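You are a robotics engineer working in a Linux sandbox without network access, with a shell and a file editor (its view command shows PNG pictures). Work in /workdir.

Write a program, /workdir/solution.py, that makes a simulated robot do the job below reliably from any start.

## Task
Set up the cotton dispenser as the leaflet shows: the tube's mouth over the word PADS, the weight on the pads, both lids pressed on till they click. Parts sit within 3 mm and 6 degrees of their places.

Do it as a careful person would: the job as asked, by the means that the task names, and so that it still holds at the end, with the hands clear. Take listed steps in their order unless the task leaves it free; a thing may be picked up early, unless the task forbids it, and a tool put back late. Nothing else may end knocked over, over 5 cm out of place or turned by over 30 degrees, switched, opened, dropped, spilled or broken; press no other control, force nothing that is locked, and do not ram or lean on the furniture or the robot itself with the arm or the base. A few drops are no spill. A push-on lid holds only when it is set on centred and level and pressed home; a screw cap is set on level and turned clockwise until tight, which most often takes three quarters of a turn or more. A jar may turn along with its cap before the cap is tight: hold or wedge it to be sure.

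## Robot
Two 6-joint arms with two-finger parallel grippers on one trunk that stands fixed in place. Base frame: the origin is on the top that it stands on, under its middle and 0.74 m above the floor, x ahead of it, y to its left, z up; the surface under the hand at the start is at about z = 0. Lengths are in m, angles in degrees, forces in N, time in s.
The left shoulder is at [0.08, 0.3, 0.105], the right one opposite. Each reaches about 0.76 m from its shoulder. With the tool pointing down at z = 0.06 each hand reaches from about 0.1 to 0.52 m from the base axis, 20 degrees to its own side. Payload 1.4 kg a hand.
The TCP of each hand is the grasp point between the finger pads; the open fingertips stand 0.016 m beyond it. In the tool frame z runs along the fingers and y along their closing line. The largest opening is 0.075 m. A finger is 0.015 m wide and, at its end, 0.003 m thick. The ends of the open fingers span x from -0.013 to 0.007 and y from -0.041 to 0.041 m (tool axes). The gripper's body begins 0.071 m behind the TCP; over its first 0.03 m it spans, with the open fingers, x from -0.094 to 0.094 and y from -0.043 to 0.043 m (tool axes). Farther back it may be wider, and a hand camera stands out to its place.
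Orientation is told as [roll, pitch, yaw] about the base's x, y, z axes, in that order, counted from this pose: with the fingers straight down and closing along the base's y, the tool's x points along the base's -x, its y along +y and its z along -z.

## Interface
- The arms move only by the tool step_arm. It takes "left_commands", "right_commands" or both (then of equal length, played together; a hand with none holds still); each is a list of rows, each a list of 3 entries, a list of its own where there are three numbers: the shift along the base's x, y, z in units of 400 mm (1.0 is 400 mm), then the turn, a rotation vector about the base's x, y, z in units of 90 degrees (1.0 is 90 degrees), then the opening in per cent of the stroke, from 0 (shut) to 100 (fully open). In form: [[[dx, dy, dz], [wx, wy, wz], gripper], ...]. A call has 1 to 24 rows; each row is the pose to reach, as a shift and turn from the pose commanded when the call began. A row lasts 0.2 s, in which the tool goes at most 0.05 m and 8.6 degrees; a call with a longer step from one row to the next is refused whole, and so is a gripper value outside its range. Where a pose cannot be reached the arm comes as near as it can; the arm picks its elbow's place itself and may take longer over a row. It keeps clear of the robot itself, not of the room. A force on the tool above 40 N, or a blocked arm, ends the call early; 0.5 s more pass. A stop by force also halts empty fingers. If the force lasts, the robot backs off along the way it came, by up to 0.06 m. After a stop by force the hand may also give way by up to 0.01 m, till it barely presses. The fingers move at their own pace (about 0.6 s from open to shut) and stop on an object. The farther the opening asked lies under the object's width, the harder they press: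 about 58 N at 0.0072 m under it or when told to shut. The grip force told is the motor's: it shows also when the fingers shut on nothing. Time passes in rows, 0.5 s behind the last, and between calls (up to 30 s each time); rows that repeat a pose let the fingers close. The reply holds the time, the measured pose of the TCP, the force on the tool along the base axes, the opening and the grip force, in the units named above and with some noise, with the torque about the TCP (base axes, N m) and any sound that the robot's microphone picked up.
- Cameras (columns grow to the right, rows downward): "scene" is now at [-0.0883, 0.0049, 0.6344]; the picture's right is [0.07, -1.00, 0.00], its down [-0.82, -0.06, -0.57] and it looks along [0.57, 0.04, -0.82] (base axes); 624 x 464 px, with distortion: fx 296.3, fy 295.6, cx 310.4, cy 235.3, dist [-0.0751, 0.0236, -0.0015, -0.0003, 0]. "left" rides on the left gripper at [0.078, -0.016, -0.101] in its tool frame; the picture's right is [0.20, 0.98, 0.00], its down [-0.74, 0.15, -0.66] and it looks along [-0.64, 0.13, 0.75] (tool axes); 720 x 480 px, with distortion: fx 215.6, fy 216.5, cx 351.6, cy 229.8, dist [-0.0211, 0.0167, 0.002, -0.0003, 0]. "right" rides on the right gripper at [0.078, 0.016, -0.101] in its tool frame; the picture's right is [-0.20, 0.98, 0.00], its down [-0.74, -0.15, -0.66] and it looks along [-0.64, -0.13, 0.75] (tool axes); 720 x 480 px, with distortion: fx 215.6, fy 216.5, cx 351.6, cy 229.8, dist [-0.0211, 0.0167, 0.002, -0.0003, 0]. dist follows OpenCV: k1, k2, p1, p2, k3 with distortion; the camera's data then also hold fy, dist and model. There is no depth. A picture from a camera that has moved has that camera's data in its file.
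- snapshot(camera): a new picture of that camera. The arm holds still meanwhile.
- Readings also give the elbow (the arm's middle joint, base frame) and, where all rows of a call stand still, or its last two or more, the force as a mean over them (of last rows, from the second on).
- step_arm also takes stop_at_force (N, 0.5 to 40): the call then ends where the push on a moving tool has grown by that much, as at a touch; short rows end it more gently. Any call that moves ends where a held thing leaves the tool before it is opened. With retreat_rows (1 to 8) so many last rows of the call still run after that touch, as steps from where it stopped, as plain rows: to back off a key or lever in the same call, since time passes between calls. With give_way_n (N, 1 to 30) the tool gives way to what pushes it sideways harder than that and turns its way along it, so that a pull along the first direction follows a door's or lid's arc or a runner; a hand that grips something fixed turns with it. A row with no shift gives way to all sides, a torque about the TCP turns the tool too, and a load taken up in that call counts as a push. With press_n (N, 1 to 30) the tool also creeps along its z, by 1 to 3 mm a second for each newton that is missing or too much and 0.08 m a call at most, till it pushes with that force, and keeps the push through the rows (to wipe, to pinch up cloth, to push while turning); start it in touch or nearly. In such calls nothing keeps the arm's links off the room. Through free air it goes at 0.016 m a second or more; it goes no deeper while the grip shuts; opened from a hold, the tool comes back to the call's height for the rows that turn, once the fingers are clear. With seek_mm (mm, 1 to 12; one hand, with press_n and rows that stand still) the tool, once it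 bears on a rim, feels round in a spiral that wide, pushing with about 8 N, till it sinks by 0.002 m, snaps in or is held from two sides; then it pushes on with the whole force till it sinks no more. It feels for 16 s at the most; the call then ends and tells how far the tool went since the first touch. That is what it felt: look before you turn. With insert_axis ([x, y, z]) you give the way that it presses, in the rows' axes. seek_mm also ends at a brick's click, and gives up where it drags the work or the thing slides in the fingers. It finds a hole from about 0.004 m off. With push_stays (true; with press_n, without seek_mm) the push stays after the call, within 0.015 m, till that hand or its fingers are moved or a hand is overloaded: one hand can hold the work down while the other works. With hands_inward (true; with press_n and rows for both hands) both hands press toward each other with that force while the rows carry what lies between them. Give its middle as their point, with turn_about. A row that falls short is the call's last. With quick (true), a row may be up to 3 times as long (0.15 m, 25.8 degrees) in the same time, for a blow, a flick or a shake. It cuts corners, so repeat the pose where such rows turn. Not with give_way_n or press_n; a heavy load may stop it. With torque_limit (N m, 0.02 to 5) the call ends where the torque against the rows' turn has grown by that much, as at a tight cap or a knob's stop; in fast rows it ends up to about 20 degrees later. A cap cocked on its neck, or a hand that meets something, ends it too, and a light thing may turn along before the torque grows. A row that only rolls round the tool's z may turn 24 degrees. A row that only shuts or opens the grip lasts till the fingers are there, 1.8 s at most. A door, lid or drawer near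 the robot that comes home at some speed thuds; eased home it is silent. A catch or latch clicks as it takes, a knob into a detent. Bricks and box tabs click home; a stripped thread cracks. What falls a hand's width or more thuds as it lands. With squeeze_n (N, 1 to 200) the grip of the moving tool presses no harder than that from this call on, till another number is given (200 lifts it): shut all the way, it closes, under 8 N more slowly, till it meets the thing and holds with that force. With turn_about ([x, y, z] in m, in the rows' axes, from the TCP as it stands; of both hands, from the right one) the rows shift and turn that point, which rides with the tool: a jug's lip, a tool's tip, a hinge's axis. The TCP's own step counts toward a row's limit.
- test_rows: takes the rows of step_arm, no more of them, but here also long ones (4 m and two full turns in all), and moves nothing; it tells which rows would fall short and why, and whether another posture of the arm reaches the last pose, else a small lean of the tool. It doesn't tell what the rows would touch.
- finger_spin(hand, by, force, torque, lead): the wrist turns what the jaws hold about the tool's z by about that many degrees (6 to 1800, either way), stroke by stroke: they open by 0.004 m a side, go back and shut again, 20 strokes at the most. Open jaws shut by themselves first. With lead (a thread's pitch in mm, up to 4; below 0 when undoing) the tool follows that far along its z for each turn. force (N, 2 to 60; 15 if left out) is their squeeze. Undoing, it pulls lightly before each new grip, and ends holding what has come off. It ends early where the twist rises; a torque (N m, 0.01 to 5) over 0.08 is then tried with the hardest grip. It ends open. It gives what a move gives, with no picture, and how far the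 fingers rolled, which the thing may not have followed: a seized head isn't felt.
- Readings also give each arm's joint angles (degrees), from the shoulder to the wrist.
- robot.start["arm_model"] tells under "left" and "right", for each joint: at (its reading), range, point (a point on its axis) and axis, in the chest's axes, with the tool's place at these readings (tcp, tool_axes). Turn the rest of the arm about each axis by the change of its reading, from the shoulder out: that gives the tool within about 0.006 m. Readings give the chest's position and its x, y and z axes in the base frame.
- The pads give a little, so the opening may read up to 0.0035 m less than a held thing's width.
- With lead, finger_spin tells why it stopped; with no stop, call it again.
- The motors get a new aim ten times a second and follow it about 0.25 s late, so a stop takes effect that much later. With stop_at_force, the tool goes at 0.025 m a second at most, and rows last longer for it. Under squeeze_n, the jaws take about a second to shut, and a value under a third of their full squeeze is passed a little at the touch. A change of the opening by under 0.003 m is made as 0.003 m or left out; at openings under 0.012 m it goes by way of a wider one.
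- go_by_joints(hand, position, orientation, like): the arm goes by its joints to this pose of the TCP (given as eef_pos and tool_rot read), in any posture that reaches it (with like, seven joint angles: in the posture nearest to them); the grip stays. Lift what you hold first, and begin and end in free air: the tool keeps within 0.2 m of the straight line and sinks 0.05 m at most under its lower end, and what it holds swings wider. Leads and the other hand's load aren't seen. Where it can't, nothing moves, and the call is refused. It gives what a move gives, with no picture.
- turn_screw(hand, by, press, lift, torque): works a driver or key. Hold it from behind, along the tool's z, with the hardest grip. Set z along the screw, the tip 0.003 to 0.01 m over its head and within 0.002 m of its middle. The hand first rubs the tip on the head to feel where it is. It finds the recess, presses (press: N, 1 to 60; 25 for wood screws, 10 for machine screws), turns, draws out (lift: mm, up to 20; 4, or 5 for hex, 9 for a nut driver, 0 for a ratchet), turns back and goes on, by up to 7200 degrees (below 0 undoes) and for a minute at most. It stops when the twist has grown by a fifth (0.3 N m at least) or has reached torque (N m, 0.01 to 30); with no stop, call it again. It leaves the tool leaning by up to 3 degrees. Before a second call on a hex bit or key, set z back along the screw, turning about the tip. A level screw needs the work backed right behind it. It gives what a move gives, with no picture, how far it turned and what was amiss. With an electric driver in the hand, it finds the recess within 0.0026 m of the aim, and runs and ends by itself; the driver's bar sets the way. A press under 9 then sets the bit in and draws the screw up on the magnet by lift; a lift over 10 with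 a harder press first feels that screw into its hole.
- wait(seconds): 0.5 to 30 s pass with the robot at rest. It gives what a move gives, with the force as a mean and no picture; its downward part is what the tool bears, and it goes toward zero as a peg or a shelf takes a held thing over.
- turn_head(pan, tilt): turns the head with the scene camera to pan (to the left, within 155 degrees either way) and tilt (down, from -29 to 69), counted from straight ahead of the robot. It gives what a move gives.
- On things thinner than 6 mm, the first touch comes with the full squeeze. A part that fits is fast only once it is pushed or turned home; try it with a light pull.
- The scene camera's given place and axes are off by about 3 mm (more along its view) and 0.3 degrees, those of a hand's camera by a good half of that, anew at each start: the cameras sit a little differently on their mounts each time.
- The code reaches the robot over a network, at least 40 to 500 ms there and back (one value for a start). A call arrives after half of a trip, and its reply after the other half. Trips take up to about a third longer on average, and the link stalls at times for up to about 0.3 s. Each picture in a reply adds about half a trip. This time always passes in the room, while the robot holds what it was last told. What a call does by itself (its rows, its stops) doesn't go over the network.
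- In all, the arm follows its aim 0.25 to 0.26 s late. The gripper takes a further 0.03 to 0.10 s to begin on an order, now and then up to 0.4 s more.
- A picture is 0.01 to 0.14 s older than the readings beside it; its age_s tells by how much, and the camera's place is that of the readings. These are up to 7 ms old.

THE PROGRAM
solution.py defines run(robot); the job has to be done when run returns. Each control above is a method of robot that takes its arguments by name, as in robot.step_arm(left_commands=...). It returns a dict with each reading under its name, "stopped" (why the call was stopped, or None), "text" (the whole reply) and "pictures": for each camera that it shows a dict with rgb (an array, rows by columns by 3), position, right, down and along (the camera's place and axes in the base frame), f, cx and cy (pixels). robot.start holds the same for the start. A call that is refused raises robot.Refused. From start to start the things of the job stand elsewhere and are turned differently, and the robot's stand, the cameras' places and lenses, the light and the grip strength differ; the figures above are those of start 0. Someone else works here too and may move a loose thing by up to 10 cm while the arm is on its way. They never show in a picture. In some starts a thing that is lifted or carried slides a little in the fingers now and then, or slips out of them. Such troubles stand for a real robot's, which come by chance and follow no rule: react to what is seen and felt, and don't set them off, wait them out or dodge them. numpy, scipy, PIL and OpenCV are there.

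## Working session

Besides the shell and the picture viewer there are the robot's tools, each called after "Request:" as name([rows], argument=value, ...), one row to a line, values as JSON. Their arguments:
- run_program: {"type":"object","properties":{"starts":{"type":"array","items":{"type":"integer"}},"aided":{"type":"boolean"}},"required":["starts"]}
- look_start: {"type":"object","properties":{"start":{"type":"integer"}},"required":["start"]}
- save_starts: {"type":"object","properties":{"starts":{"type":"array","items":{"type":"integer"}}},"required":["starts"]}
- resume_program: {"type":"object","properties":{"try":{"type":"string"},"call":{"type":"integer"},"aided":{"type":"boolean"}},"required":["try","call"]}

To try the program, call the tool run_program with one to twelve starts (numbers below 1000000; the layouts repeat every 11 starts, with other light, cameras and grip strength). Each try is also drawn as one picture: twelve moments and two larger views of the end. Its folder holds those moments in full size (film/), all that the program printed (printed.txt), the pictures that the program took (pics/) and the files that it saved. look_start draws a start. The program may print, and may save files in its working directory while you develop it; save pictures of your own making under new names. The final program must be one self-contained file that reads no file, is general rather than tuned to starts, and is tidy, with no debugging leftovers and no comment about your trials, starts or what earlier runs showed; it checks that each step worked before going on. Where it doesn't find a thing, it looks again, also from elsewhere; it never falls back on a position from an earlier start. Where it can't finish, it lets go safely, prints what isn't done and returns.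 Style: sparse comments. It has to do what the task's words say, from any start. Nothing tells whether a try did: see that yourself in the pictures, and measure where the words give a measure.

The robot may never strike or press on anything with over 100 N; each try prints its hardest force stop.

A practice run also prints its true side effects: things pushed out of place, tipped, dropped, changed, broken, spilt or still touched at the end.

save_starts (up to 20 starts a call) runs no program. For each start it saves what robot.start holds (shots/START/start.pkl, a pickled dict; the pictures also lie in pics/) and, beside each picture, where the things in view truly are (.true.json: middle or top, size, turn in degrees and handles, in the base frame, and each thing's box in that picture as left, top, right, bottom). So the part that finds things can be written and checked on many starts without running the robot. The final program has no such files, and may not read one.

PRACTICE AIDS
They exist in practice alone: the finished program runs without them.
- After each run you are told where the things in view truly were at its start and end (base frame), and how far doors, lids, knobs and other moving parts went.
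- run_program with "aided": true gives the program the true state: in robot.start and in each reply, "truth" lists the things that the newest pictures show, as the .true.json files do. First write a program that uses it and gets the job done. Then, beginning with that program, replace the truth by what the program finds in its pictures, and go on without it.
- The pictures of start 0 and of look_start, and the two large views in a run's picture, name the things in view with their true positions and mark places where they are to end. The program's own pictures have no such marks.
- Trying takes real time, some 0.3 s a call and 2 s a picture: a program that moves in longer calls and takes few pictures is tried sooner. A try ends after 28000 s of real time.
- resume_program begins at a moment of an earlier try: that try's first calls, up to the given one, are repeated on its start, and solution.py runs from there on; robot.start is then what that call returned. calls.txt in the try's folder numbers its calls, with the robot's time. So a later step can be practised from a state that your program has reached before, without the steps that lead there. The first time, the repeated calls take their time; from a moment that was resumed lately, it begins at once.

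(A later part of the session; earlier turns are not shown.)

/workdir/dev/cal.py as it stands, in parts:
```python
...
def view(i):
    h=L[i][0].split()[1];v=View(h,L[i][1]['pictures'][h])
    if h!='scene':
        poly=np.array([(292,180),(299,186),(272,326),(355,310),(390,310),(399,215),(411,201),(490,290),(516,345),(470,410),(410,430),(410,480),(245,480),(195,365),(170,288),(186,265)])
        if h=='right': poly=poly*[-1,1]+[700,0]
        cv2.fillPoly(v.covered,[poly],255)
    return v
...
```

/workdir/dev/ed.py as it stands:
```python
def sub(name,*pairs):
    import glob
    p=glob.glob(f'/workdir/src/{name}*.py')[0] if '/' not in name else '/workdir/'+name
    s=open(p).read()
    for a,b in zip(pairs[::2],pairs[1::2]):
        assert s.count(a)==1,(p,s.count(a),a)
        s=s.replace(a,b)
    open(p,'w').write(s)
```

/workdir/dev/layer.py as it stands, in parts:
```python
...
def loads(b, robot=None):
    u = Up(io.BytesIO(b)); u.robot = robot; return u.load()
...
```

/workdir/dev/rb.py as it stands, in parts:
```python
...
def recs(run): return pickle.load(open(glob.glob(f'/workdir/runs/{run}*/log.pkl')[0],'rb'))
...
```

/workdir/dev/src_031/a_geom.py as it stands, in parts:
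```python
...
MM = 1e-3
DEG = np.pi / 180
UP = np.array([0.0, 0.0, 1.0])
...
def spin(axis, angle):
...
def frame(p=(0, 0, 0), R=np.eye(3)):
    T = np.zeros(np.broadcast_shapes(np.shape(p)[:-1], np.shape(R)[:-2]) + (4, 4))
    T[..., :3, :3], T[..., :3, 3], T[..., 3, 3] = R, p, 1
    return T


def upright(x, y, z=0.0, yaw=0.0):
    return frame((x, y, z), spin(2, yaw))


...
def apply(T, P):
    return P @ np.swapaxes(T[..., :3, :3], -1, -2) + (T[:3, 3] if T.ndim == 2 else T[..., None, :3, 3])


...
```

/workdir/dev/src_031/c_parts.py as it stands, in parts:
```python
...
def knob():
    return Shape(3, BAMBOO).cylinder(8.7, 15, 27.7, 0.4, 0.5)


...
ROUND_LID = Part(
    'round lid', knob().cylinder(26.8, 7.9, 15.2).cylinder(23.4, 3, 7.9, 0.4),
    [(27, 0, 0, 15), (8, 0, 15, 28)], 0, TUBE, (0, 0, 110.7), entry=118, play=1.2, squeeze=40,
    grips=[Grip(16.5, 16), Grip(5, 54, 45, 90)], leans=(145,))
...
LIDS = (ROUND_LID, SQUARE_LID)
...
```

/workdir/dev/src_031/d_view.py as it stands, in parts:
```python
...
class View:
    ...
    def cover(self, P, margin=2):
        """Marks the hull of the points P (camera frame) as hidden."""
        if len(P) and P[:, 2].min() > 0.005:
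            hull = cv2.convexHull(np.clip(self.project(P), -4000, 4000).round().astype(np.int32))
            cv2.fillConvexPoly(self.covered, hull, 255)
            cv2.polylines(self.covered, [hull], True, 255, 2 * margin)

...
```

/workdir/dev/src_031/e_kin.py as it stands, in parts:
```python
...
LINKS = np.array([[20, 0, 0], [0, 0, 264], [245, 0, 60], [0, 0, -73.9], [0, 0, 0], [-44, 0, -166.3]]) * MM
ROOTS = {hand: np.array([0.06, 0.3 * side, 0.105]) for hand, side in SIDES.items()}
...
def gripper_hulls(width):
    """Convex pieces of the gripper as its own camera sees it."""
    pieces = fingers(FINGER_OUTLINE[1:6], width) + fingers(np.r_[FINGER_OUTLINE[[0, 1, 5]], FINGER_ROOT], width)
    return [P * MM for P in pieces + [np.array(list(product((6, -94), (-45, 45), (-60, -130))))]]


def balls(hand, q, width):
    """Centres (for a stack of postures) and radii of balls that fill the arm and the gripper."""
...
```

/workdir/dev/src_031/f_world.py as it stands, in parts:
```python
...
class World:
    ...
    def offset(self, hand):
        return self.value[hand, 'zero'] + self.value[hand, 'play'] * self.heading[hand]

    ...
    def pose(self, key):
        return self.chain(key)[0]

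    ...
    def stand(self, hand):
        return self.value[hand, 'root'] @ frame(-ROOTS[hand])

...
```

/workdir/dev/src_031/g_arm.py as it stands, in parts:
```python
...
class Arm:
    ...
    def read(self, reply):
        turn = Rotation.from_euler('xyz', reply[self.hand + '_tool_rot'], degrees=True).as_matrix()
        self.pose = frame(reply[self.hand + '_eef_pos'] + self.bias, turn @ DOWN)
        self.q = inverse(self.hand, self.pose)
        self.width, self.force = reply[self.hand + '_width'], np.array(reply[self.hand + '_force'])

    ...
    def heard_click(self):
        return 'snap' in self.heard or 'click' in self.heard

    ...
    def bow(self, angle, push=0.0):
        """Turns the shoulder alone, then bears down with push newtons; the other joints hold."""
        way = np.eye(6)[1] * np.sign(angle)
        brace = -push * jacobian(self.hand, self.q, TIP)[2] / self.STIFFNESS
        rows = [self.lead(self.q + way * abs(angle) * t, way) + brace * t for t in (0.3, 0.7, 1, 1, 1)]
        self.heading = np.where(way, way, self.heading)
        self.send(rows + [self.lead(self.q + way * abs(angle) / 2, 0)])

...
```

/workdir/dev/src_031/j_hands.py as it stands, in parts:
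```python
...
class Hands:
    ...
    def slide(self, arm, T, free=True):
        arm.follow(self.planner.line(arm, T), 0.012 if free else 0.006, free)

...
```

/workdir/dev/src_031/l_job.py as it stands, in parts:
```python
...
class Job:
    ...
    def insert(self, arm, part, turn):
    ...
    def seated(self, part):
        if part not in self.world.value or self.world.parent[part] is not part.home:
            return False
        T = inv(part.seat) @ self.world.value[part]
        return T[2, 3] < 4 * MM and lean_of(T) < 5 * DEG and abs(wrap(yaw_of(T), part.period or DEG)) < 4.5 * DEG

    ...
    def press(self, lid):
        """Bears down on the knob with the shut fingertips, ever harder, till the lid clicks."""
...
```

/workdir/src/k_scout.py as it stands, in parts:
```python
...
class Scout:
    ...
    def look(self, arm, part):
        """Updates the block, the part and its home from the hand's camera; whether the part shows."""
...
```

```bash
cd /workdir && cat dev/rb.py | head -40; python - <<'EOF'
exec(open('/workdir/dev/rb.py').read())
for run in ('033_start74','032_start63'):
    last=None
    for r in recs(run):
        if r['kind']=='pic':
            t=loads(r['truth']).get(ROUND_LID)
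            if t and t['centre'][2]>.13:
                s={k:v for k,v in t.items() if k not in('n','box')}
                if s!=last: print(run,r['n'],s)
                last=s
EOF
```

```text
exec(open('/workdir/dev/base.py').read())
UNTIL,RESUME=9,''
exec(open('/workdir/dev/layer.py').read())
def recs(run): return pickle.load(open(glob.glob(f'/workdir/runs/{run}*/log.pkl')[0],'rb'))
def view_of(r):
    p=dict(r['pic']);p['rgb']=cv2.imdecode(p['rgb'],1);return View(r['cam'],p)
def job_at(r):
    j=restore(r['state'],None)
    for a in j.arms.values(): a.can_reach=lambda q:True
    return j
033_start74 164 {'name': 'round bamboo lid', 'centre': [0.267, 0.176, 0.164], 'size': [0.054, 0.054, 0.028], 'yaw': -165.0, 'tilt': 0, 'foot_top_z': [0.15, 0.178]}
033_start74 167 {'name': 'round bamboo lid', 'centre': [0.264, 0.175, 0.149], 'size': [0.054, 0.054, 0.028], 'yaw': -165.0, 'tilt': 1, 'foot_top_z': [0.134, 0.163]}
033_start74 169 {'name': 'round bamboo lid', 'centre': [0.263, 0.176, 0.153], 'size': [0.054, 0.054, 0.028], 'yaw': -165.0, 'tilt': 1, 'foot_top_z': [0.139, 0.168]}
033_start74 172 {'name': 'round bamboo lid', 'centre': [0.266, 0.175, 0.141], 'size': [0.054, 0.054, 0.028], 'yaw': -165.0, 'tilt': 4, 'foot_top_z': [0.125, 0.158]}
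033_start74 175 {'name': 'round bamboo lid', 'centre': [0.265, 0.176, 0.14], 'size': [0.054, 0.054, 0.028], 'yaw': -164.0, 'tilt': 0, 'foot_top_z': [0.126, 0.154]}
033_start74 197 {'name': 'round bamboo lid', 'centre': [0.265, 0.175, 0.14], 'size': [0.054, 0.054, 0.028], 'yaw': -164.0, 'tilt': 0, 'foot_top_z': [0.126, 0.154]}
033_start74 213 {'name': 'round bamboo lid', 'centre': [0.266, 0.175, 0.14], 'size': [0.054, 0.054, 0.028], 'yaw': -165.0, 'tilt': 0, 'foot_top_z': [0.126, 0.154]}
033_start74 234 {'name': 'round bamboo lid', 'centre': [0.266, 0.176, 0.14], 'size': [0.054, 0.054, 0.028], 'yaw': -165.0, 'tilt': 0, 'foot_top_z': [0.126, 0.154]}
032_start63 190 {'name': 'round bamboo lid', 'centre': [0.265, 0.175, 0.162], 'size': [0.054, 0.054, 0.028], 'yaw': -156.0, 'tilt': 0, 'foot_top_z': [0.148, 0.176]}
032_start63 195 {'name': 'round bamboo lid', 'centre': [0.265, 0.176, 0.147], 'size': [0.054, 0.054, 0.028], 'yaw': -156.0, 'tilt': 1, 'foot_top_z': [0.132, 0.161]}
032_start63 200 {'name': 'round bamboo lid', 'centre': [0.264, 0.176, 0.147], 'size': [0.054, 0.054, 0.028], 'yaw': -157.0, 'tilt': 1, 'foot_top_z': [0.132, 0.161]}
032_start63 203 {'name': 'round bamboo lid', 'centre': [0.264, 0.176, 0.147], 'size': [0.054, 0.054, 0.028], 'yaw': -157.0, 'tilt': 1, 'foot_top_z': [0.133, 0.161]}
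032_start63 209 {'name': 'round bamboo lid', 'centre': [0.265, 0.177, 0.149], 'size': [0.054, 0.054, 0.028], 'yaw': -156.0, 'tilt': 0, 'foot_top_z': [0.134, 0.163]}
032_start63 214 {'name': 'round bamboo lid', 'centre': [0.266, 0.175, 0.141], 'size': [0.054, 0.054, 0.028], 'yaw': -157.0, 'tilt': 2, 'foot_top_z': [0.125, 0.156]}
032_start63 217 {'name': 'round bamboo lid', 'centre': [0.265, 0.177, 0.14], 'size': [0.054, 0.054, 0.028], 'yaw': -157.0, 'tilt': 0, 'foot_top_z': [0.126, 0.154]}
032_start63 228 {'name': 'round bamboo lid', 'centre': [0.265, 0.176, 0.139], 'size': [0.054, 0.054, 0.028], 'yaw': -157.0, 'tilt': 0, 'foot_top_z': [0.125, 0.153]}
```

```bash
cd /workdir && grep -n "weight\|cands" runs/033_start73/out.txt | head -150 | cut -c1-170
```

```text
5:[3 10]     cands [(0.46, 534, 136), (0.46, 534, 136), (0.41, 522, -489), (0.41, 522, -500)]
8:[3 10]     cands [(0.42, 522, -489), (0.42, 522, -489), (0.21, 545, -478), (0.1, 522, -597)]
11:[3 10]     cands [(0.31, 264, 276), (0.31, 264, 276), (-0.0, 271, 330), (-0.02, 271, 330)]
14:[3 10]     cands [(0.28, 366, -134), (0.28, 362, -132), (-0.12, 110, 44), (-0.15, 107, 47)]
18:[3 10]     cands [(0.01, 154, -76), (-0.14, 95, -36), (-0.16, 551, -128), (-0.19, 454, -127)]
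21:[3 10]     cands [(0.29, 232, 461), (0.01, 122, 4), (-0.23, 492, 573), (-0.24, 606, -149)]
24:[3 10]     cands [(0.32, 119, 4), (0.31, 119, 4), (-0.1, 611, -173), (-0.16, 136, -173)]
27:[3 10]     cands [(0.21, 450, 531), (0.2, 457, 542), (0.17, 469, 551), (-0.09, 493, 498)]
30:[3 10]     cands [(0.04, 423, 448), (-0.0, 427, 448), (-0.19, 60, -30), (-0.21, 287, -157)]
33:[3 10]     cands [(-0.14, 296, -167), (-0.16, 103, -60), (-0.17, 319, -160), (-0.17, 338, -170)]
35:[3 10]     cands [(-0.07, 378, 35), (-0.14, 608, -153), (-0.18, 71, -14), (-0.18, 79, 51)]
36:[3 10]   search scene weight False 1.7s 
92:[29 85]     cands [(-0.14, 403, 39), (-0.17, 309, -173), (-0.17, 620, -148), (-0.17, 68, 59)]
103:[32 94]     cands [(0.13, 377, 34), (0.12, 377, 34), (-0.17, 219, -158), (-0.17, 219, -156)]
125:[38 105]     cands [(-0.14, 322, -173), (-0.15, 616, -157), (-0.15, 79, 48), (-0.16, 68, -11)]
126:[38 105]   search scene weight False 0.5s 
137:[41 112]     cands [(-0.11, 620, 605), (-0.14, 516, 608), (-0.15, 407, 560), (-0.18, 467, 593)]
138:[41 112]   search left weight False 1.0s 
149:[44 116]     cands [(-0.12, 620, 325), (-0.12, 620, 328), (-0.17, 484, 608), (-0.17, 593, 323)]
150:[44 116]   search left weight False 1.3s 
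161:[47 121]     cands [(-0.1, 377, 604), (-0.2, 260, 606), (-0.21, 265, 604), (-0.22, 600, 317)]
162:[47 121]   search left weight False 0.9s 
173:[50 127]     cands [(-0.15, 431, 53), (-0.16, 411, -164), (-0.16, 423, -163), (-0.18, 504, -147)]
174:[50 127]   search left weight False 0.9s 
186:[55 140]     cands [(-0.01, 140, 382), (-0.16, 111, 429), (-0.17, 114, 341), (-0.19, 105, 414)]
187:[55 140]   search right weight False 0.9s 
198:[58 146]     cands [(-0.2, 540, -155), (-0.2, 566, -155), (-0.24, 429, 10), (-0.25, 354, -89)]
199:[58 146]   search right weight False 0.6s 
211:[63 157]     cands [(-0.13, 338, -169), (-0.13, 546, -46), (-0.15, 139, -149), (-0.15, 260, -165)]
212:[63 157]   search left weight False 0.6s 
214:[67 165]     cands [(-0.15, 71, -12), (-0.16, 604, -155), (-0.2, 77, 48), (-0.21, 418, 74)]
215:[67 165]   search scene weight False 0.5s 
216:[69 168]     cands [(-0.14, 337, -173), (-0.17, 607, -157), (-0.21, 243, -164), (-0.23, 74, -18)]
217:[69 168]   search scene weight False 0.6s 
218:[71 170]     cands [(-0.15, 333, -173), (-0.18, 512, 601), (-0.18, 259, -167), (-0.18, 398, -170)]
219:[71 170]   search scene weight False 0.6s 
221:[74 174]     cands [(-0.15, 613, -156), (-0.17, 240, -164), (-0.2, 71, -19), (-0.2, 113, -98)]
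222:[74 174]   search scene weight False 0.7s 
253:[85 197]     cands [(-0.17, 333, -173), (-0.18, 597, -156), (-0.18, 68, -13), (-0.21, 425, 134)]
254:[85 197]   search scene weight False 0.5s 
265:[88 203]     cands [(-0.12, 518, 323), (-0.16, 597, 292), (-0.16, 539, 604), (-0.16, 524, 237)]
266:[88 203]   search left weight False 0.9s 
277:[91 208]     cands [(-0.14, 478, 610), (-0.15, 486, 609), (-0.16, 480, 587), (-0.17, 556, 610)]
278:[91 208]   search left weight False 1.2s 
289:[94 214]     cands [(0.06, 135, 384), (-0.2, 258, 605), (-0.2, 583, 323), (-0.2, 268, 603)]
290:[94 214]     obs left weight True q0.89 s0 n20 d [ 0.8 -0.8 -0.1  0.  -0.  -0. ] err [-0.5  0.6 -0.5] 0.0
291:[94 214]   search left weight True 0.9s err [-0.5  0.6 -0.5] 0.0
302:[97 218]     obs left weight None q0.40 s1 n61 q0.40 s0 n61 d [0. 0. 0. 0. 0. 0.] err [-0.5  0.6 -0.5] 0.0
313:[100 221]     obs left weight None q0.37 s1 n61 q0.38 s0 n61 d [0. 0. 0. 0. 0. 0.] err [-0.5  0.7 -0.5] 0.0
324:[103 227]     cands [(-0.16, 414, -164), (-0.17, 426, -163), (-0.19, 607, 599), (-0.2, 517, -145)]
325:[103 227]   search left weight False 1.0s 
337:[108 240]     cands [(-0.15, 125, 347), (-0.19, 114, 456), (-0.22, 425, 85), (-0.22, 105, 411)]
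338:[108 240]   search right weight False 1.0s 
349:[111 246]     cands [(-0.2, 543, -153), (-0.2, 545, -154), (-0.23, 543, -116), (-0.24, 545, -119)]
350:[111 246]   search right weight False 0.9s 
362:[116 258]     cands [(-0.1, 543, -70), (-0.11, 546, -45), (-0.11, 547, -46), (-0.12, 261, -166)]
363:[116 258]   search left weight False 0.6s 
365:[120 266]     cands [(-0.11, 336, -173), (-0.16, 612, -154), (-0.17, 71, -18), (-0.18, 510, 602)]
366:[120 266]   search scene weight False 0.7s 
367:[122 268]     cands [(-0.14, 619, -157), (-0.18, 231, -164), (-0.19, 68, -18), (-0.24, 320, -156)]
368:[122 268]   search scene weight False 0.6s 
369:[124 271]     cands [(-0.14, 601, -156), (-0.15, 394, -169), (-0.16, 77, 45), (-0.18, 240, -164)]
370:[124 271]   search scene weight False 0.5s 
372:[127 275]     cands [(-0.14, 422, 88), (-0.16, 240, -164), (-0.17, 68, -13), (-0.18, 593, -157)]
373:[127 275]   search scene weight False 0.6s 
404:[139 298]     cands [(-0.13, 609, -153), (-0.15, 425, 85), (-0.18, 68, -13), (-0.19, 259, -164)]
405:[139 298]   search scene weight False 0.5s 
416:[142 306]     cands [(-0.19, 441, 592), (-0.2, 82, 604), (-0.2, 431, 590), (-0.23, 247, 409)]
417:[142 306]   search left weight False 0.7s 
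428:[145 311]     cands [(-0.14, 619, 324), (-0.14, 480, 589), (-0.16, 469, 598), (-0.19, 618, 561)]
429:[145 311]   search left weight False 0.7s 
440:[148 316]     cands [(-0.15, 276, 606), (-0.16, 547, 603), (-0.19, 550, 606), (-0.21, 294, 601)]
441:[148 316]   search left weight False 0.7s 
452:[151 321]     cands [(-0.23, 562, 594), (-0.25, 565, 597), (-0.25, 417, 601), (-0.26, 354, 601)]
453:[151 321]   search left weight False 0.8s 
464:[154 329]     cands [(-0.23, 67, 37), (-0.23, 418, 106), (-0.25, 117, 225), (-0.26, 119, 218)]
465:[154 329]   search left weight False 1.2s 
476:[157 334]     cands [(-0.06, 620, -153), (-0.07, 617, -150), (-0.15, 580, -146), (-0.17, 336, -172)]
477:[157 334]   search left weight False 0.7s 
489:[163 348]     cands [(-0.11, 102, 405), (-0.11, 98, 409), (-0.16, 148, 428), (-0.16, 123, 305)]
490:[163 348]   search right weight False 1.0s 
492:[168 359]     cands [(-0.17, 604, -155), (-0.19, 109, -50), (-0.19, 312, -173), (-0.21, 228, 399)]
493:[168 359]   search scene weight False 0.5s 
494:[170 362]     cands [(-0.17, 619, -157), (-0.18, 71, -18), (-0.18, 253, -164), (-0.21, 138, -156)]
495:[170 362]   search scene weight False 0.5s 
496:[172 364]     cands [(-0.14, 80, 48), (-0.16, 617, -157), (-0.17, 317, -157), (-0.19, 234, -164)]
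497:[172 364]   search scene weight False 0.5s 
499:[175 368]     cands [(-0.15, 617, -156), (-0.16, 272, -166), (-0.18, 505, 605), (-0.19, 68, -16)]
500:[175 368]   search scene weight False 0.5s 
531:[189 399]     cands [(-0.19, 250, -167), (-0.2, 593, -156), (-0.21, 523, 605), (-0.21, 110, 256)]
532:[189 399]   search scene weight False 0.5s 
543:[193 408]     cands [(0.28, 137, 384), (-0.18, 619, 325), (-0.19, 122, 318), (-0.21, 458, 372)]
544:[193 408]     obs left weight True q0.52 s1 n61 d [-0.7 -0.4 -0.4  0.  -0.1  0. ] err [-0.1  0.5 -0.6] 0.0
545:[193 408]   search left weight True 1.0s err [-0.1  0.5 -0.6] 0.0
556:[197 417]     obs left weight True q0.72 s3 n61 q0.73 s2 n61 d [ 0.6  0.4 -0.6 -0.1 -0.  -0.1] err [ 0.1  0.8 -0.6] 0.0
566:[198 417]     obs scene weight None  d [0. 0. 0. 0. 0. 0.] err [ 0.1  0.7 -0.6] 0.0
618:[227 466]     obs scene weight None  d [0. 0. 0. 0. 0. 0.] err [ 0.   0.6 -0.6] 0.0
689:[271 545] == step weight real 780s
696:[272 545]     obs scene weight None  d [0. 0. 0. 0. 0. 0.] err [-0.   0.6 -0.6] 0.0
697:[272 545] == pick weight real 783s
701:[276 553]     obs left weight True q0.77 s1 n61 q0.78 s0 n61 d [-0.2  0.2  0.2 -0.   0.1 -0.1] err [-0.1  0.7 -0.6] 0.0
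704:[278 556]     obs left weight True q0.82 s1 n52 q0.83 s0 n51 d [ 0.  -0.2  0.1  0.1 -0.   0.1] err [-0.   0.6 -0.6] 0.0
712:[284 568] == insert weight real 806s
716:[288 576]     obs left weight True q0.70 s3 n62 q0.71 s2 n62 d [ 1.  -1.2  0.3 -0.2  0.3 -0. ] err [1.1 0.4 0.1] -0.0
723:[292 582]     obs left weight True q0.52 s0 n62 q0.55 s1 n61 d [-0.2 -0.   0.2 -0.   0.2  0. ] err [0.1 0.2 0.3] -0.0
729:[295 587]     obs left weight True q0.62 s0 n62 q0.62 s0 n62 d [-0.   0.   0.  -0.1  0.1 -0. ] err [0.5 0.5 1.1] 0.0
734:[297 590]     obs left weight True q0.68 s0 n62 q0.69 s0 n62 d [-0.  -0.   0.  -0.1 -0.  -0. ] err [ 0.8 -0.2  0.4] 0.0
744:[301 597]     obs left weight True q0.52 s0 n62 q0.49 s1 n62 d [ 0.1  0.  -0.1 -0.  -0.  -0. ] err [0.3 0.9 1.2] -0.0
749:[304 601]     obs left weight True q0.50 s0 n79 d [-0.1 -0.5 -0.  -0.1  0.  -0. ] err [0.2 0.1 1.4] -0.0
```

```bash
cd /workdir && cat dev/o6.py; python dev/o6.py 400 4 033_73:94:weight 033_73:97:weight 033_73:100:weight 033_73:197:weight; sed -n 284,315p runs/033_start73/out.txt | cut -c1-170
```

```text
# enhanced crops with per-sample trust
exec(open('dev/rb.py').read())
tiles=[];C={};size=int(sys.argv[1])
for a in sys.argv[3:]:
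    run,n,k=a.split(':');n=int(n);run=run.replace('_','_start');R=C[run]=C.get(run) or pickle.load(open(f'runs/{run}/log.pkl','rb'))
    r=next(r for r in R if r['kind']=='pic' and r['n']==n);j=job_at(r);v=j.sight.prepare(view_of(r))
    p=next(p for p in ALLP if p.name.startswith(k));j.scout.sees(v,BLOCK)
    M,H=j.world.relative(v.name,p);sc=j.sight.screens(v,p)
    f=v.fit(p.shape,M,H@j.world.cov@H.T+4*MODEL_ERROR+j.scout.slack(p),sc)
    E=v.outline(p.shape,f.pose,sc);uv,_,nrm,_,_=v.trace(E,f.pose);off,tr,_=v.match(E,f.pose,2)
    lo=np.maximum(uv.min(0)-14,0).astype(int);hi=np.minimum(uv.max(0)+14,v.size).astype(int);s=size/(hi-lo).max()
    c=cv2.GaussianBlur(v.rgb,(0,0),.3)[lo[1]:hi[1],lo[0]:hi[0],::-1];m=np.median(c)
    im=cv2.resize(np.clip((c-c.min())/np.ptp(c)*255,0,255).astype(np.uint8),None,fx=s,fy=s,interpolation=cv2.INTER_CUBIC);ov=im.copy()
    for u,t,o,nn in zip(uv,tr,off,nrm): cv2.circle(ov,tuple(np.round(((u-lo+.5)*s-.5)*8).astype(int)),12,(0,int(255*t**.7),int(255*(1-t))),-1,cv2.LINE_AA,3)
    cv2.putText(ov,'q%.2f n%.1f l%.0f'%(f.quality,v.noise,v.level),(3,14),0,.5,(0,255,255));cv2.putText(im,a,(3,14),0,.5,(0,255,0));tiles+=[im,ov]
sheet(tiles,int(sys.argv[2]))
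[94 214]     obs left round lid True q0.67 s1 n98 q0.67 s0 n99 d [ 0.4 -0.1 -0.4 -0.  -0.1 -0. ] err [-0.1  1.4 -0.1] 0.0
[94 214]     obs left square lid None  d [0. 0. 0. 0. 0. 0.] err [-0.1  0.   0. ] -0.1
[94 214]     obs left pad stack True q0.76 s0 n56 q0.76 s0 n56 d [ 0.1 -0.   0.1 -0.  -0.  -0. ] err [0.5 0.9 0.1] 0.0
[94 214]     obs left tube True q0.55 s1 n162 q0.55 s1 n162 d [-0.1 -0.   0.   0.1  0.1 -0. ] err [-0.4  0.8 -0.2] 0.1
[94 214]     obs left jar None  d [0. 0. 0. 0. 0. 0.] err [0.5 0.8 0.1] 0.2
[94 214]     cands [(0.06, 135, 384), (-0.2, 258, 605), (-0.2, 583, 323), (-0.2, 268, 603)]
[94 214]     obs left weight True q0.89 s0 n20 d [ 0.8 -0.8 -0.1  0.  -0.  -0. ] err [-0.5  0.6 -0.5] 0.0
[94 214]   search left weight True 0.9s err [-0.5  0.6 -0.5] 0.0
[94 214]    grip (0.075,) width 74.9 0.0
[96 218]    follow left to [ 46. -40.  43. -11.   3.  16.] miss [ 0.93 -0.43  0.07  0.   -0.63 -1.1 ] mm [-0.7 -0.   0.3] F [ 1.2 -0.5  0.6]
[97 218]     obs left block True q0.81 s2 n175 d [ 0.3  1.4 -0.4 -0.  -0.   0.2] err [0.7 1.6 0.2] 0.1
[97 218]     obs left toner None  d [0. 0. 0. 0. 0. 0.] err [ 1.2 -1.1 -0.1] -1.0
[97 218]     obs left bud sheaf None  d [0. 0. 0. 0. 0. 0.] err [ 0.1  0.  -0.5] -0.0
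[97 218]     obs left round lid True q0.74 s0 n84 q0.73 s0 n84 d [-0.1 -0.1 -0.2 -0.  -0.   0. ] err [-0.1  1.4 -0.1] -0.0
[97 218]     obs left square lid None  d [0. 0. 0. 0. 0. 0.] err [-0.1  0.   0. ] -0.1
[97 218]     obs left pad stack None  d [0. 0. 0. 0. 0. 0.] err [0.5 0.9 0.1] -0.0
[97 218]     obs left tube True q0.51 s0 n110 q0.52 s0 n112 d [ 0.  -0.2 -0.1 -0.   0.  -0. ] err [-0.5  0.8 -0.2] 0.1
[97 218]     obs left jar None  d [0. 0. 0. 0. 0. 0.] err [0.5 0.8 0.1] 0.2
[97 218]     obs left weight None q0.40 s1 n61 q0.40 s0 n61 d [0. 0. 0. 0. 0. 0.] err [-0.5  0.6 -0.5] 0.0
[97 218]    grip (0.075,) width 74.9 0.0
[99 221]    follow left to [ 46. -40.  43. -11.   3.  16.] miss [ 0.55 -0.06  0.11  0.12 -0.5  -0.68] mm [-0.7 -0.8 -0.3] F [ 0.1 -2.1 -0.4]
[100 221]     obs left block True q0.82 s9 n175 d [-0.6 -0.6 -0.9 -0.2  0.2  0. ] err [0.7 1.6 0.1] 0.1
[100 221]     obs left toner None  d [0. 0. 0. 0. 0. 0.] err [ 1.2 -1.1 -0.1] -1.0
[100 221]     obs left bud sheaf None  d [0. 0. 0. 0. 0. 0.] err [ 0.1  0.  -0.5] -0.0
[100 221]     obs left round lid True q0.75 s3 n82 q0.75 s0 n82 d [-0.2 -0.1 -0.5 -0.1  0.   0. ] err [-0.1  1.4 -0.1] 0.0
[100 221]     obs left square lid None  d [0. 0. 0. 0. 0. 0.] err [-0.1 -0.   0. ] -0.1
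[100 221]     obs left pad stack None  d [0. 0. 0. 0. 0. 0.] err [0.5 0.9 0.1] -0.0
[100 221]     obs left tube True q0.49 s2 n116 q0.51 s0 n116 d [-0.1 -0.1 -0.3 -0.   0.1 -0. ] err [-0.5  0.7 -0.2] 0.1
[100 221]     obs left jar None  d [0. 0. 0. 0. 0. 0.] err [0.5 0.8 0.1] 0.2
[100 221]     obs left weight None q0.37 s1 n61 q0.38 s0 n61 d [0. 0. 0. 0. 0. 0.] err [-0.5  0.7 -0.5] 0.0
[100 221]    grip (0.075,) width 74.9 0.0
[102 227]    follow left to [-15.   9.  -7. -15.   0.   2.] miss [-0.49 -0.8   0.95 -0.36  0.2   0.06] mm [-3.1 -1.5  0. ] F [-4.6  1.5 -3.3]Traceback (most recent call last):
  File "/workdir/dev/o6.py", line 8, in <module>
    M,H=j.world.relative(v.name,p);sc=j.sight.screens(v,p)
        ~~~~~~~~~~~~~~~~^^^^^^^^^^
  File "/workdir/src/f_world.py", line 70, in relative
    (A, Ja), (B, Jb) = self.chain(base), self.chain(key)
                                         ~~~~~~~~~~^^^^^
  File "/workdir/src/f_world.py", line 51, in chain
    T, J = self.chain(self.parent[key])
                      ~~~~~~~~~~~^^^^^
KeyError: <__main__.Part object at 0x7f6b0ccf8050>
```

View /workdir/v/a.png

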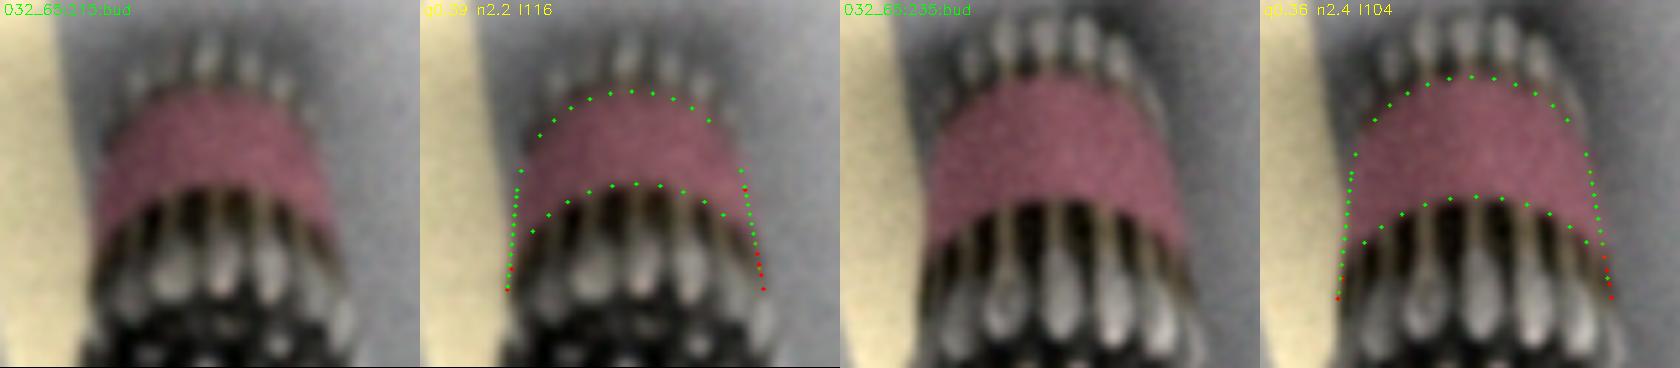

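```bash
cd /workdir && python dev/o6.py 300 4 033_73:97:weight 033_73:100:weight 033_73:197:weight 033_73:276:weight && cp v/a.png v/b.png; cat dev/o4.py; python dev/o4.py 3 033_73:41 033_73:44 033_73:47 033_73:50 033_73:55 033_73:97
```

```text
exec(open('dev/rb.py').read())
tiles=[];C={}
for a in sys.argv[2:]:
    run,n,*k=a.split(':');n=int(n);run=run.replace('_','_start');R=C[run]=C.get(run) or pickle.load(open(f'runs/{run}/log.pkl','rb'))
    r=next(r for r in R if r['kind']=='pic' and r['n']==n);j=job_at(r);v=j.sight.prepare(view_of(r))
    back=inv(j.world.pose(v.name))
    im=np.clip(v.rgb[...,::-1]*110/v.level,0,255).astype(np.uint8).copy()
    cs,_=cv2.findContours(v.covered,cv2.RETR_LIST,cv2.CHAIN_APPROX_NONE);cv2.drawContours(im,cs,-1,(0,0,255),1)
    for h,arm in j.arms.items():
        T,J,_=skeleton(h,arm.q+j.world.offset(h));u=v.project(apply(back@j.world.stand(h),J))
        cv2.polylines(im,[u.round().astype(np.int32)],False,(0,255,0),1)
    cv2.putText(im,a+' '+v.name,(3,14),0,.5,(0,255,0));tiles.append(im)
sheet(tiles,int(sys.argv[1]))
```

View /workdir/v/b.png

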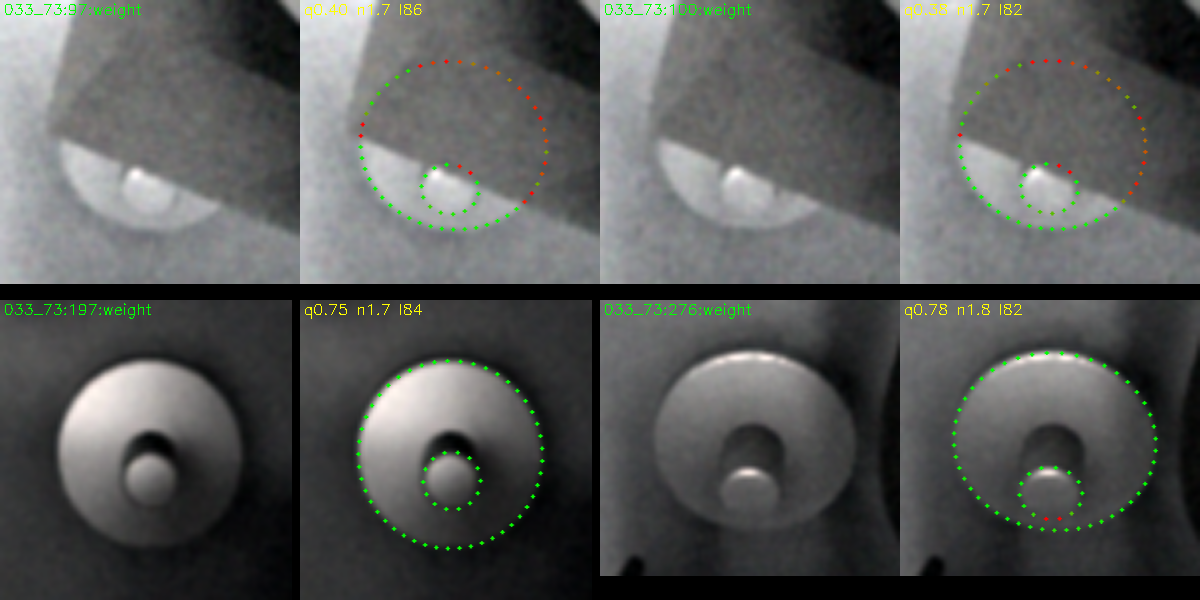

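View /workdir/v/a.png

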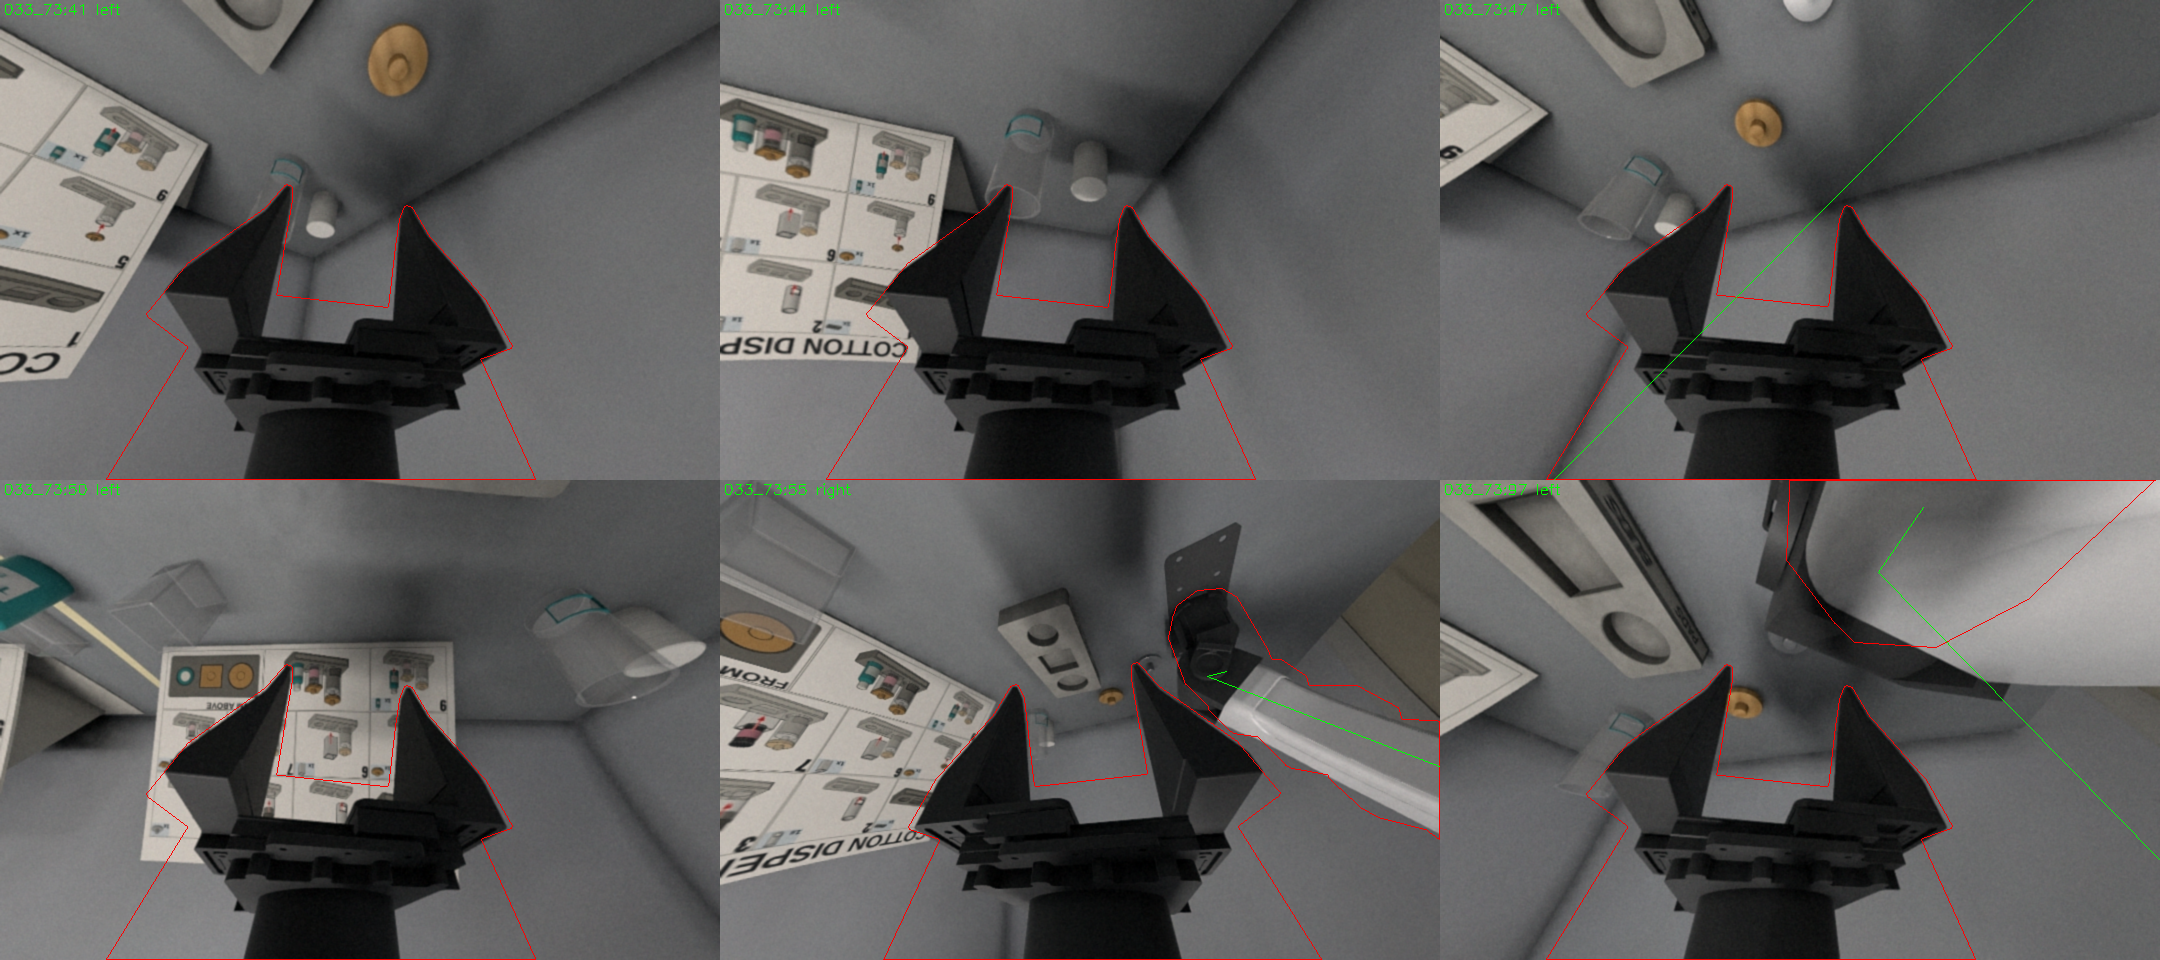

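```bash
cd /workdir && cp -r src dev/src_033 && python - <<'EOF'
import sys
sys.path.insert(0,'dev')
from ed import sub
# clicks
sub('g_', "self.command, self.opening, self.hold, self.heard = self.pose, self.width, None, ''", "self.command, self.opening, self.hold, self.clicks = self.pose, self.width, None, 0",
'''    def heard_click(self):
        return 'snap' in self.heard or 'click' in self.heard

''', '',
"        self.heard += reply['text']\n", "        self.clicks += 'snap' in reply['text'] or 'click' in reply['text']\n")
sub('l_', "        self.clicked = []\n", "        self.heard = {}  # how many clicks there had been when a part was brought to its home\n",
"""        arm.heard = ''
        for _ in range(3):""", """        self.heard[part] = self.clicks()
        for _ in range(3):""",
"""        self.scout.look(arm, part)
        if arm.heard_click():
            self.clicked.append(part)
""", """        self.scout.look(arm, part)
""",
"""        arm.heard = ''
        for push in (9, 14, 19, 24, 29):
            arm.bow(0.3 * DEG, push)
            if arm.heard_click():
                self.clicked.append(lid)
""", """        for push in (9, 14, 19, 24, 29):
            arm.bow(0.3 * DEG, push)
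            if self.fast(lid):
""",
"""        if part in LIDS and part not in self.clicked:
            self.press(part)""", """        if not self.fast(part):
            self.press(part)""",
"if not self.seated(part) or (part in LIDS and part not in self.clicked)]", "if not (self.seated(part) and self.fast(part))]",
"""    def install(self, part):""", """    def clicks(self):
        return sum(arm.clicks for arm in self.arms.values())

    def fast(self, part):
        return part not in LIDS or self.clicks() > self.heard[part]

    def install(self, part):""",
"hands.slide(arm, frame(knob() + UP * 5 * MM) @ T)", "hands.slide(arm, frame(knob() + UP * 7 * MM) @ T)")
EOF
grep -n "heard" src/*.py
```

```text
src/l_job.py:11:        self.heard = {}  # how many clicks there had been when a part was brought to its home
src/l_job.py:97:        self.heard[part] = self.clicks()
src/l_job.py:130:        return part not in LIDS or self.clicks() > self.heard[part]
```

```bash
cd /workdir && python - <<'EOF'
import sys
sys.path.insert(0,'dev')
from ed import sub
sub('l_', "when a part was brought to its home", "when a part was picked up",
"""        self.heard[part] = self.clicks()
        for _ in range(3):""", """        for _ in range(3):""",
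"        arm.hold = plan.grip\n", "        arm.hold, self.heard[part] = plan.grip, self.clicks()\n")
sub('h_', """            view.cover(apply(back, np.vstack([ROOTS[hand] - UP * dz + around * 0.042 for dz in (0, 0.075)])))
            if hand == view.name:
                for hull in gripper_hulls(arm.width):
                    view.cover(apply(back @ world.pose(arm.tool), hull))
            else:
                centres, radii = balls(hand, (arm.q + world.offset(hand))[None], arm.width)
                for centre, radius in zip(centres[0], radii):
                    view.cover(apply(back @ world.stand(hand), centre + around * max(0.95 * radius, 0.014)))
""", """            q, stand, own = arm.q + world.offset(hand), back @ world.stand(hand), hand == view.name
            view.cover(apply(stand, np.vstack([ROOTS[hand] - UP * dz + around * 0.042 for dz in (0, 0.075)])))
            view.cover(apply(stand @ upright(*ROOTS[hand], q[0]) @ frame(LINKS[0], spin(1, q[1])), BRACKET))
            centres, radii = balls(hand, q[None], arm.width)
            for centre, radius in list(zip(centres[0], radii))[-5 * own:]:
                view.cover(apply(stand, centre + around * max(0.95 * radius, 0.014)))
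            for hull in gripper_hulls(arm.width) * own:
                view.cover(apply(back @ world.pose(arm.tool), hull))
""")
sub('e_', "FINGER_ROOT = np.array([[6, 25, -70], [6, 0, -70], [-75, 0, -60], [-75, 25, -60]])\n", "FINGER_ROOT = np.array([[6, 25, -70], [6, 0, -70], [-75, 0, -60], [-75, 25, -60]])\nBRACKET = np.array(list(product((-32, 32), (-38, 38), (-30, 60)))) * MM  # of the upper arm, round the shoulder\n")
EOF
cat dev/base.py | head -20; python dev/o4.py 3 033_73:97 033_73:55 033_73:38 033_73:197 033_73:108 033_73:163
```

```text
import pickle,sys,time,glob,json
for f in sorted(glob.glob('/workdir/src/*.py')): exec(compile(open(f).read(),f,'exec'))
np.set_printoptions(precision=2,suppress=True,linewidth=170)
TN={'dispenser block':BLOCK,'pad tube':TUBE,'cotton pad stack':PADS,'steel weight':WEIGHT,'round bamboo lid':ROUND_LID,'square bud jar':JAR,'cotton bud sheaf':BUDS,'square bamboo lid':SQUARE_LID,'toner bottle':TONER,'dispenser leaflet':LEAFLETS[0]}
def shot_truth(s):
    T={}
    for c in ('scene','left','right'):
        for t in json.load(open(f'/workdir/shots/{s}/pics/000_{c}.true.json'))['things']:
            if t['name'] in TN: T[TN[t['name']]]=upright(*t['centre'][:2],0,t['yaw']*DEG)
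    return T
def sheet(tiles,cols,name='a'):
    h=max(t.shape[0] for t in tiles);w=max(t.shape[1] for t in tiles)
    W=np.zeros((h*((len(tiles)+cols-1)//cols),w*cols,3),np.uint8)
    for k,t in enumerate(tiles):W[k//cols*h:k//cols*h+t.shape[0],k%cols*w:k%cols*w+t.shape[1]]=t
    cv2.imwrite(f'/workdir/v/{name}.png',W)
def draw(v,items,s=3,crop=True,size=None,r=9):
    im=np.clip(v.rgb[...,::-1]*110/v.level,0,255).astype(np.uint8)
    im[v.covered>0,2]=im[v.covered>0,2]//2+50
    A=np.vstack([v.project(apply(M,v.outline(sh,M,masked=False)[:,:3])) for sh,M in items]+[np.zeros((0,2))])
    if crop and len(A): lo=np.maximum(A.min(0)-12,0).astype(int);hi=np.minimum(A.max(0)+12,v.size).astype(int)
```

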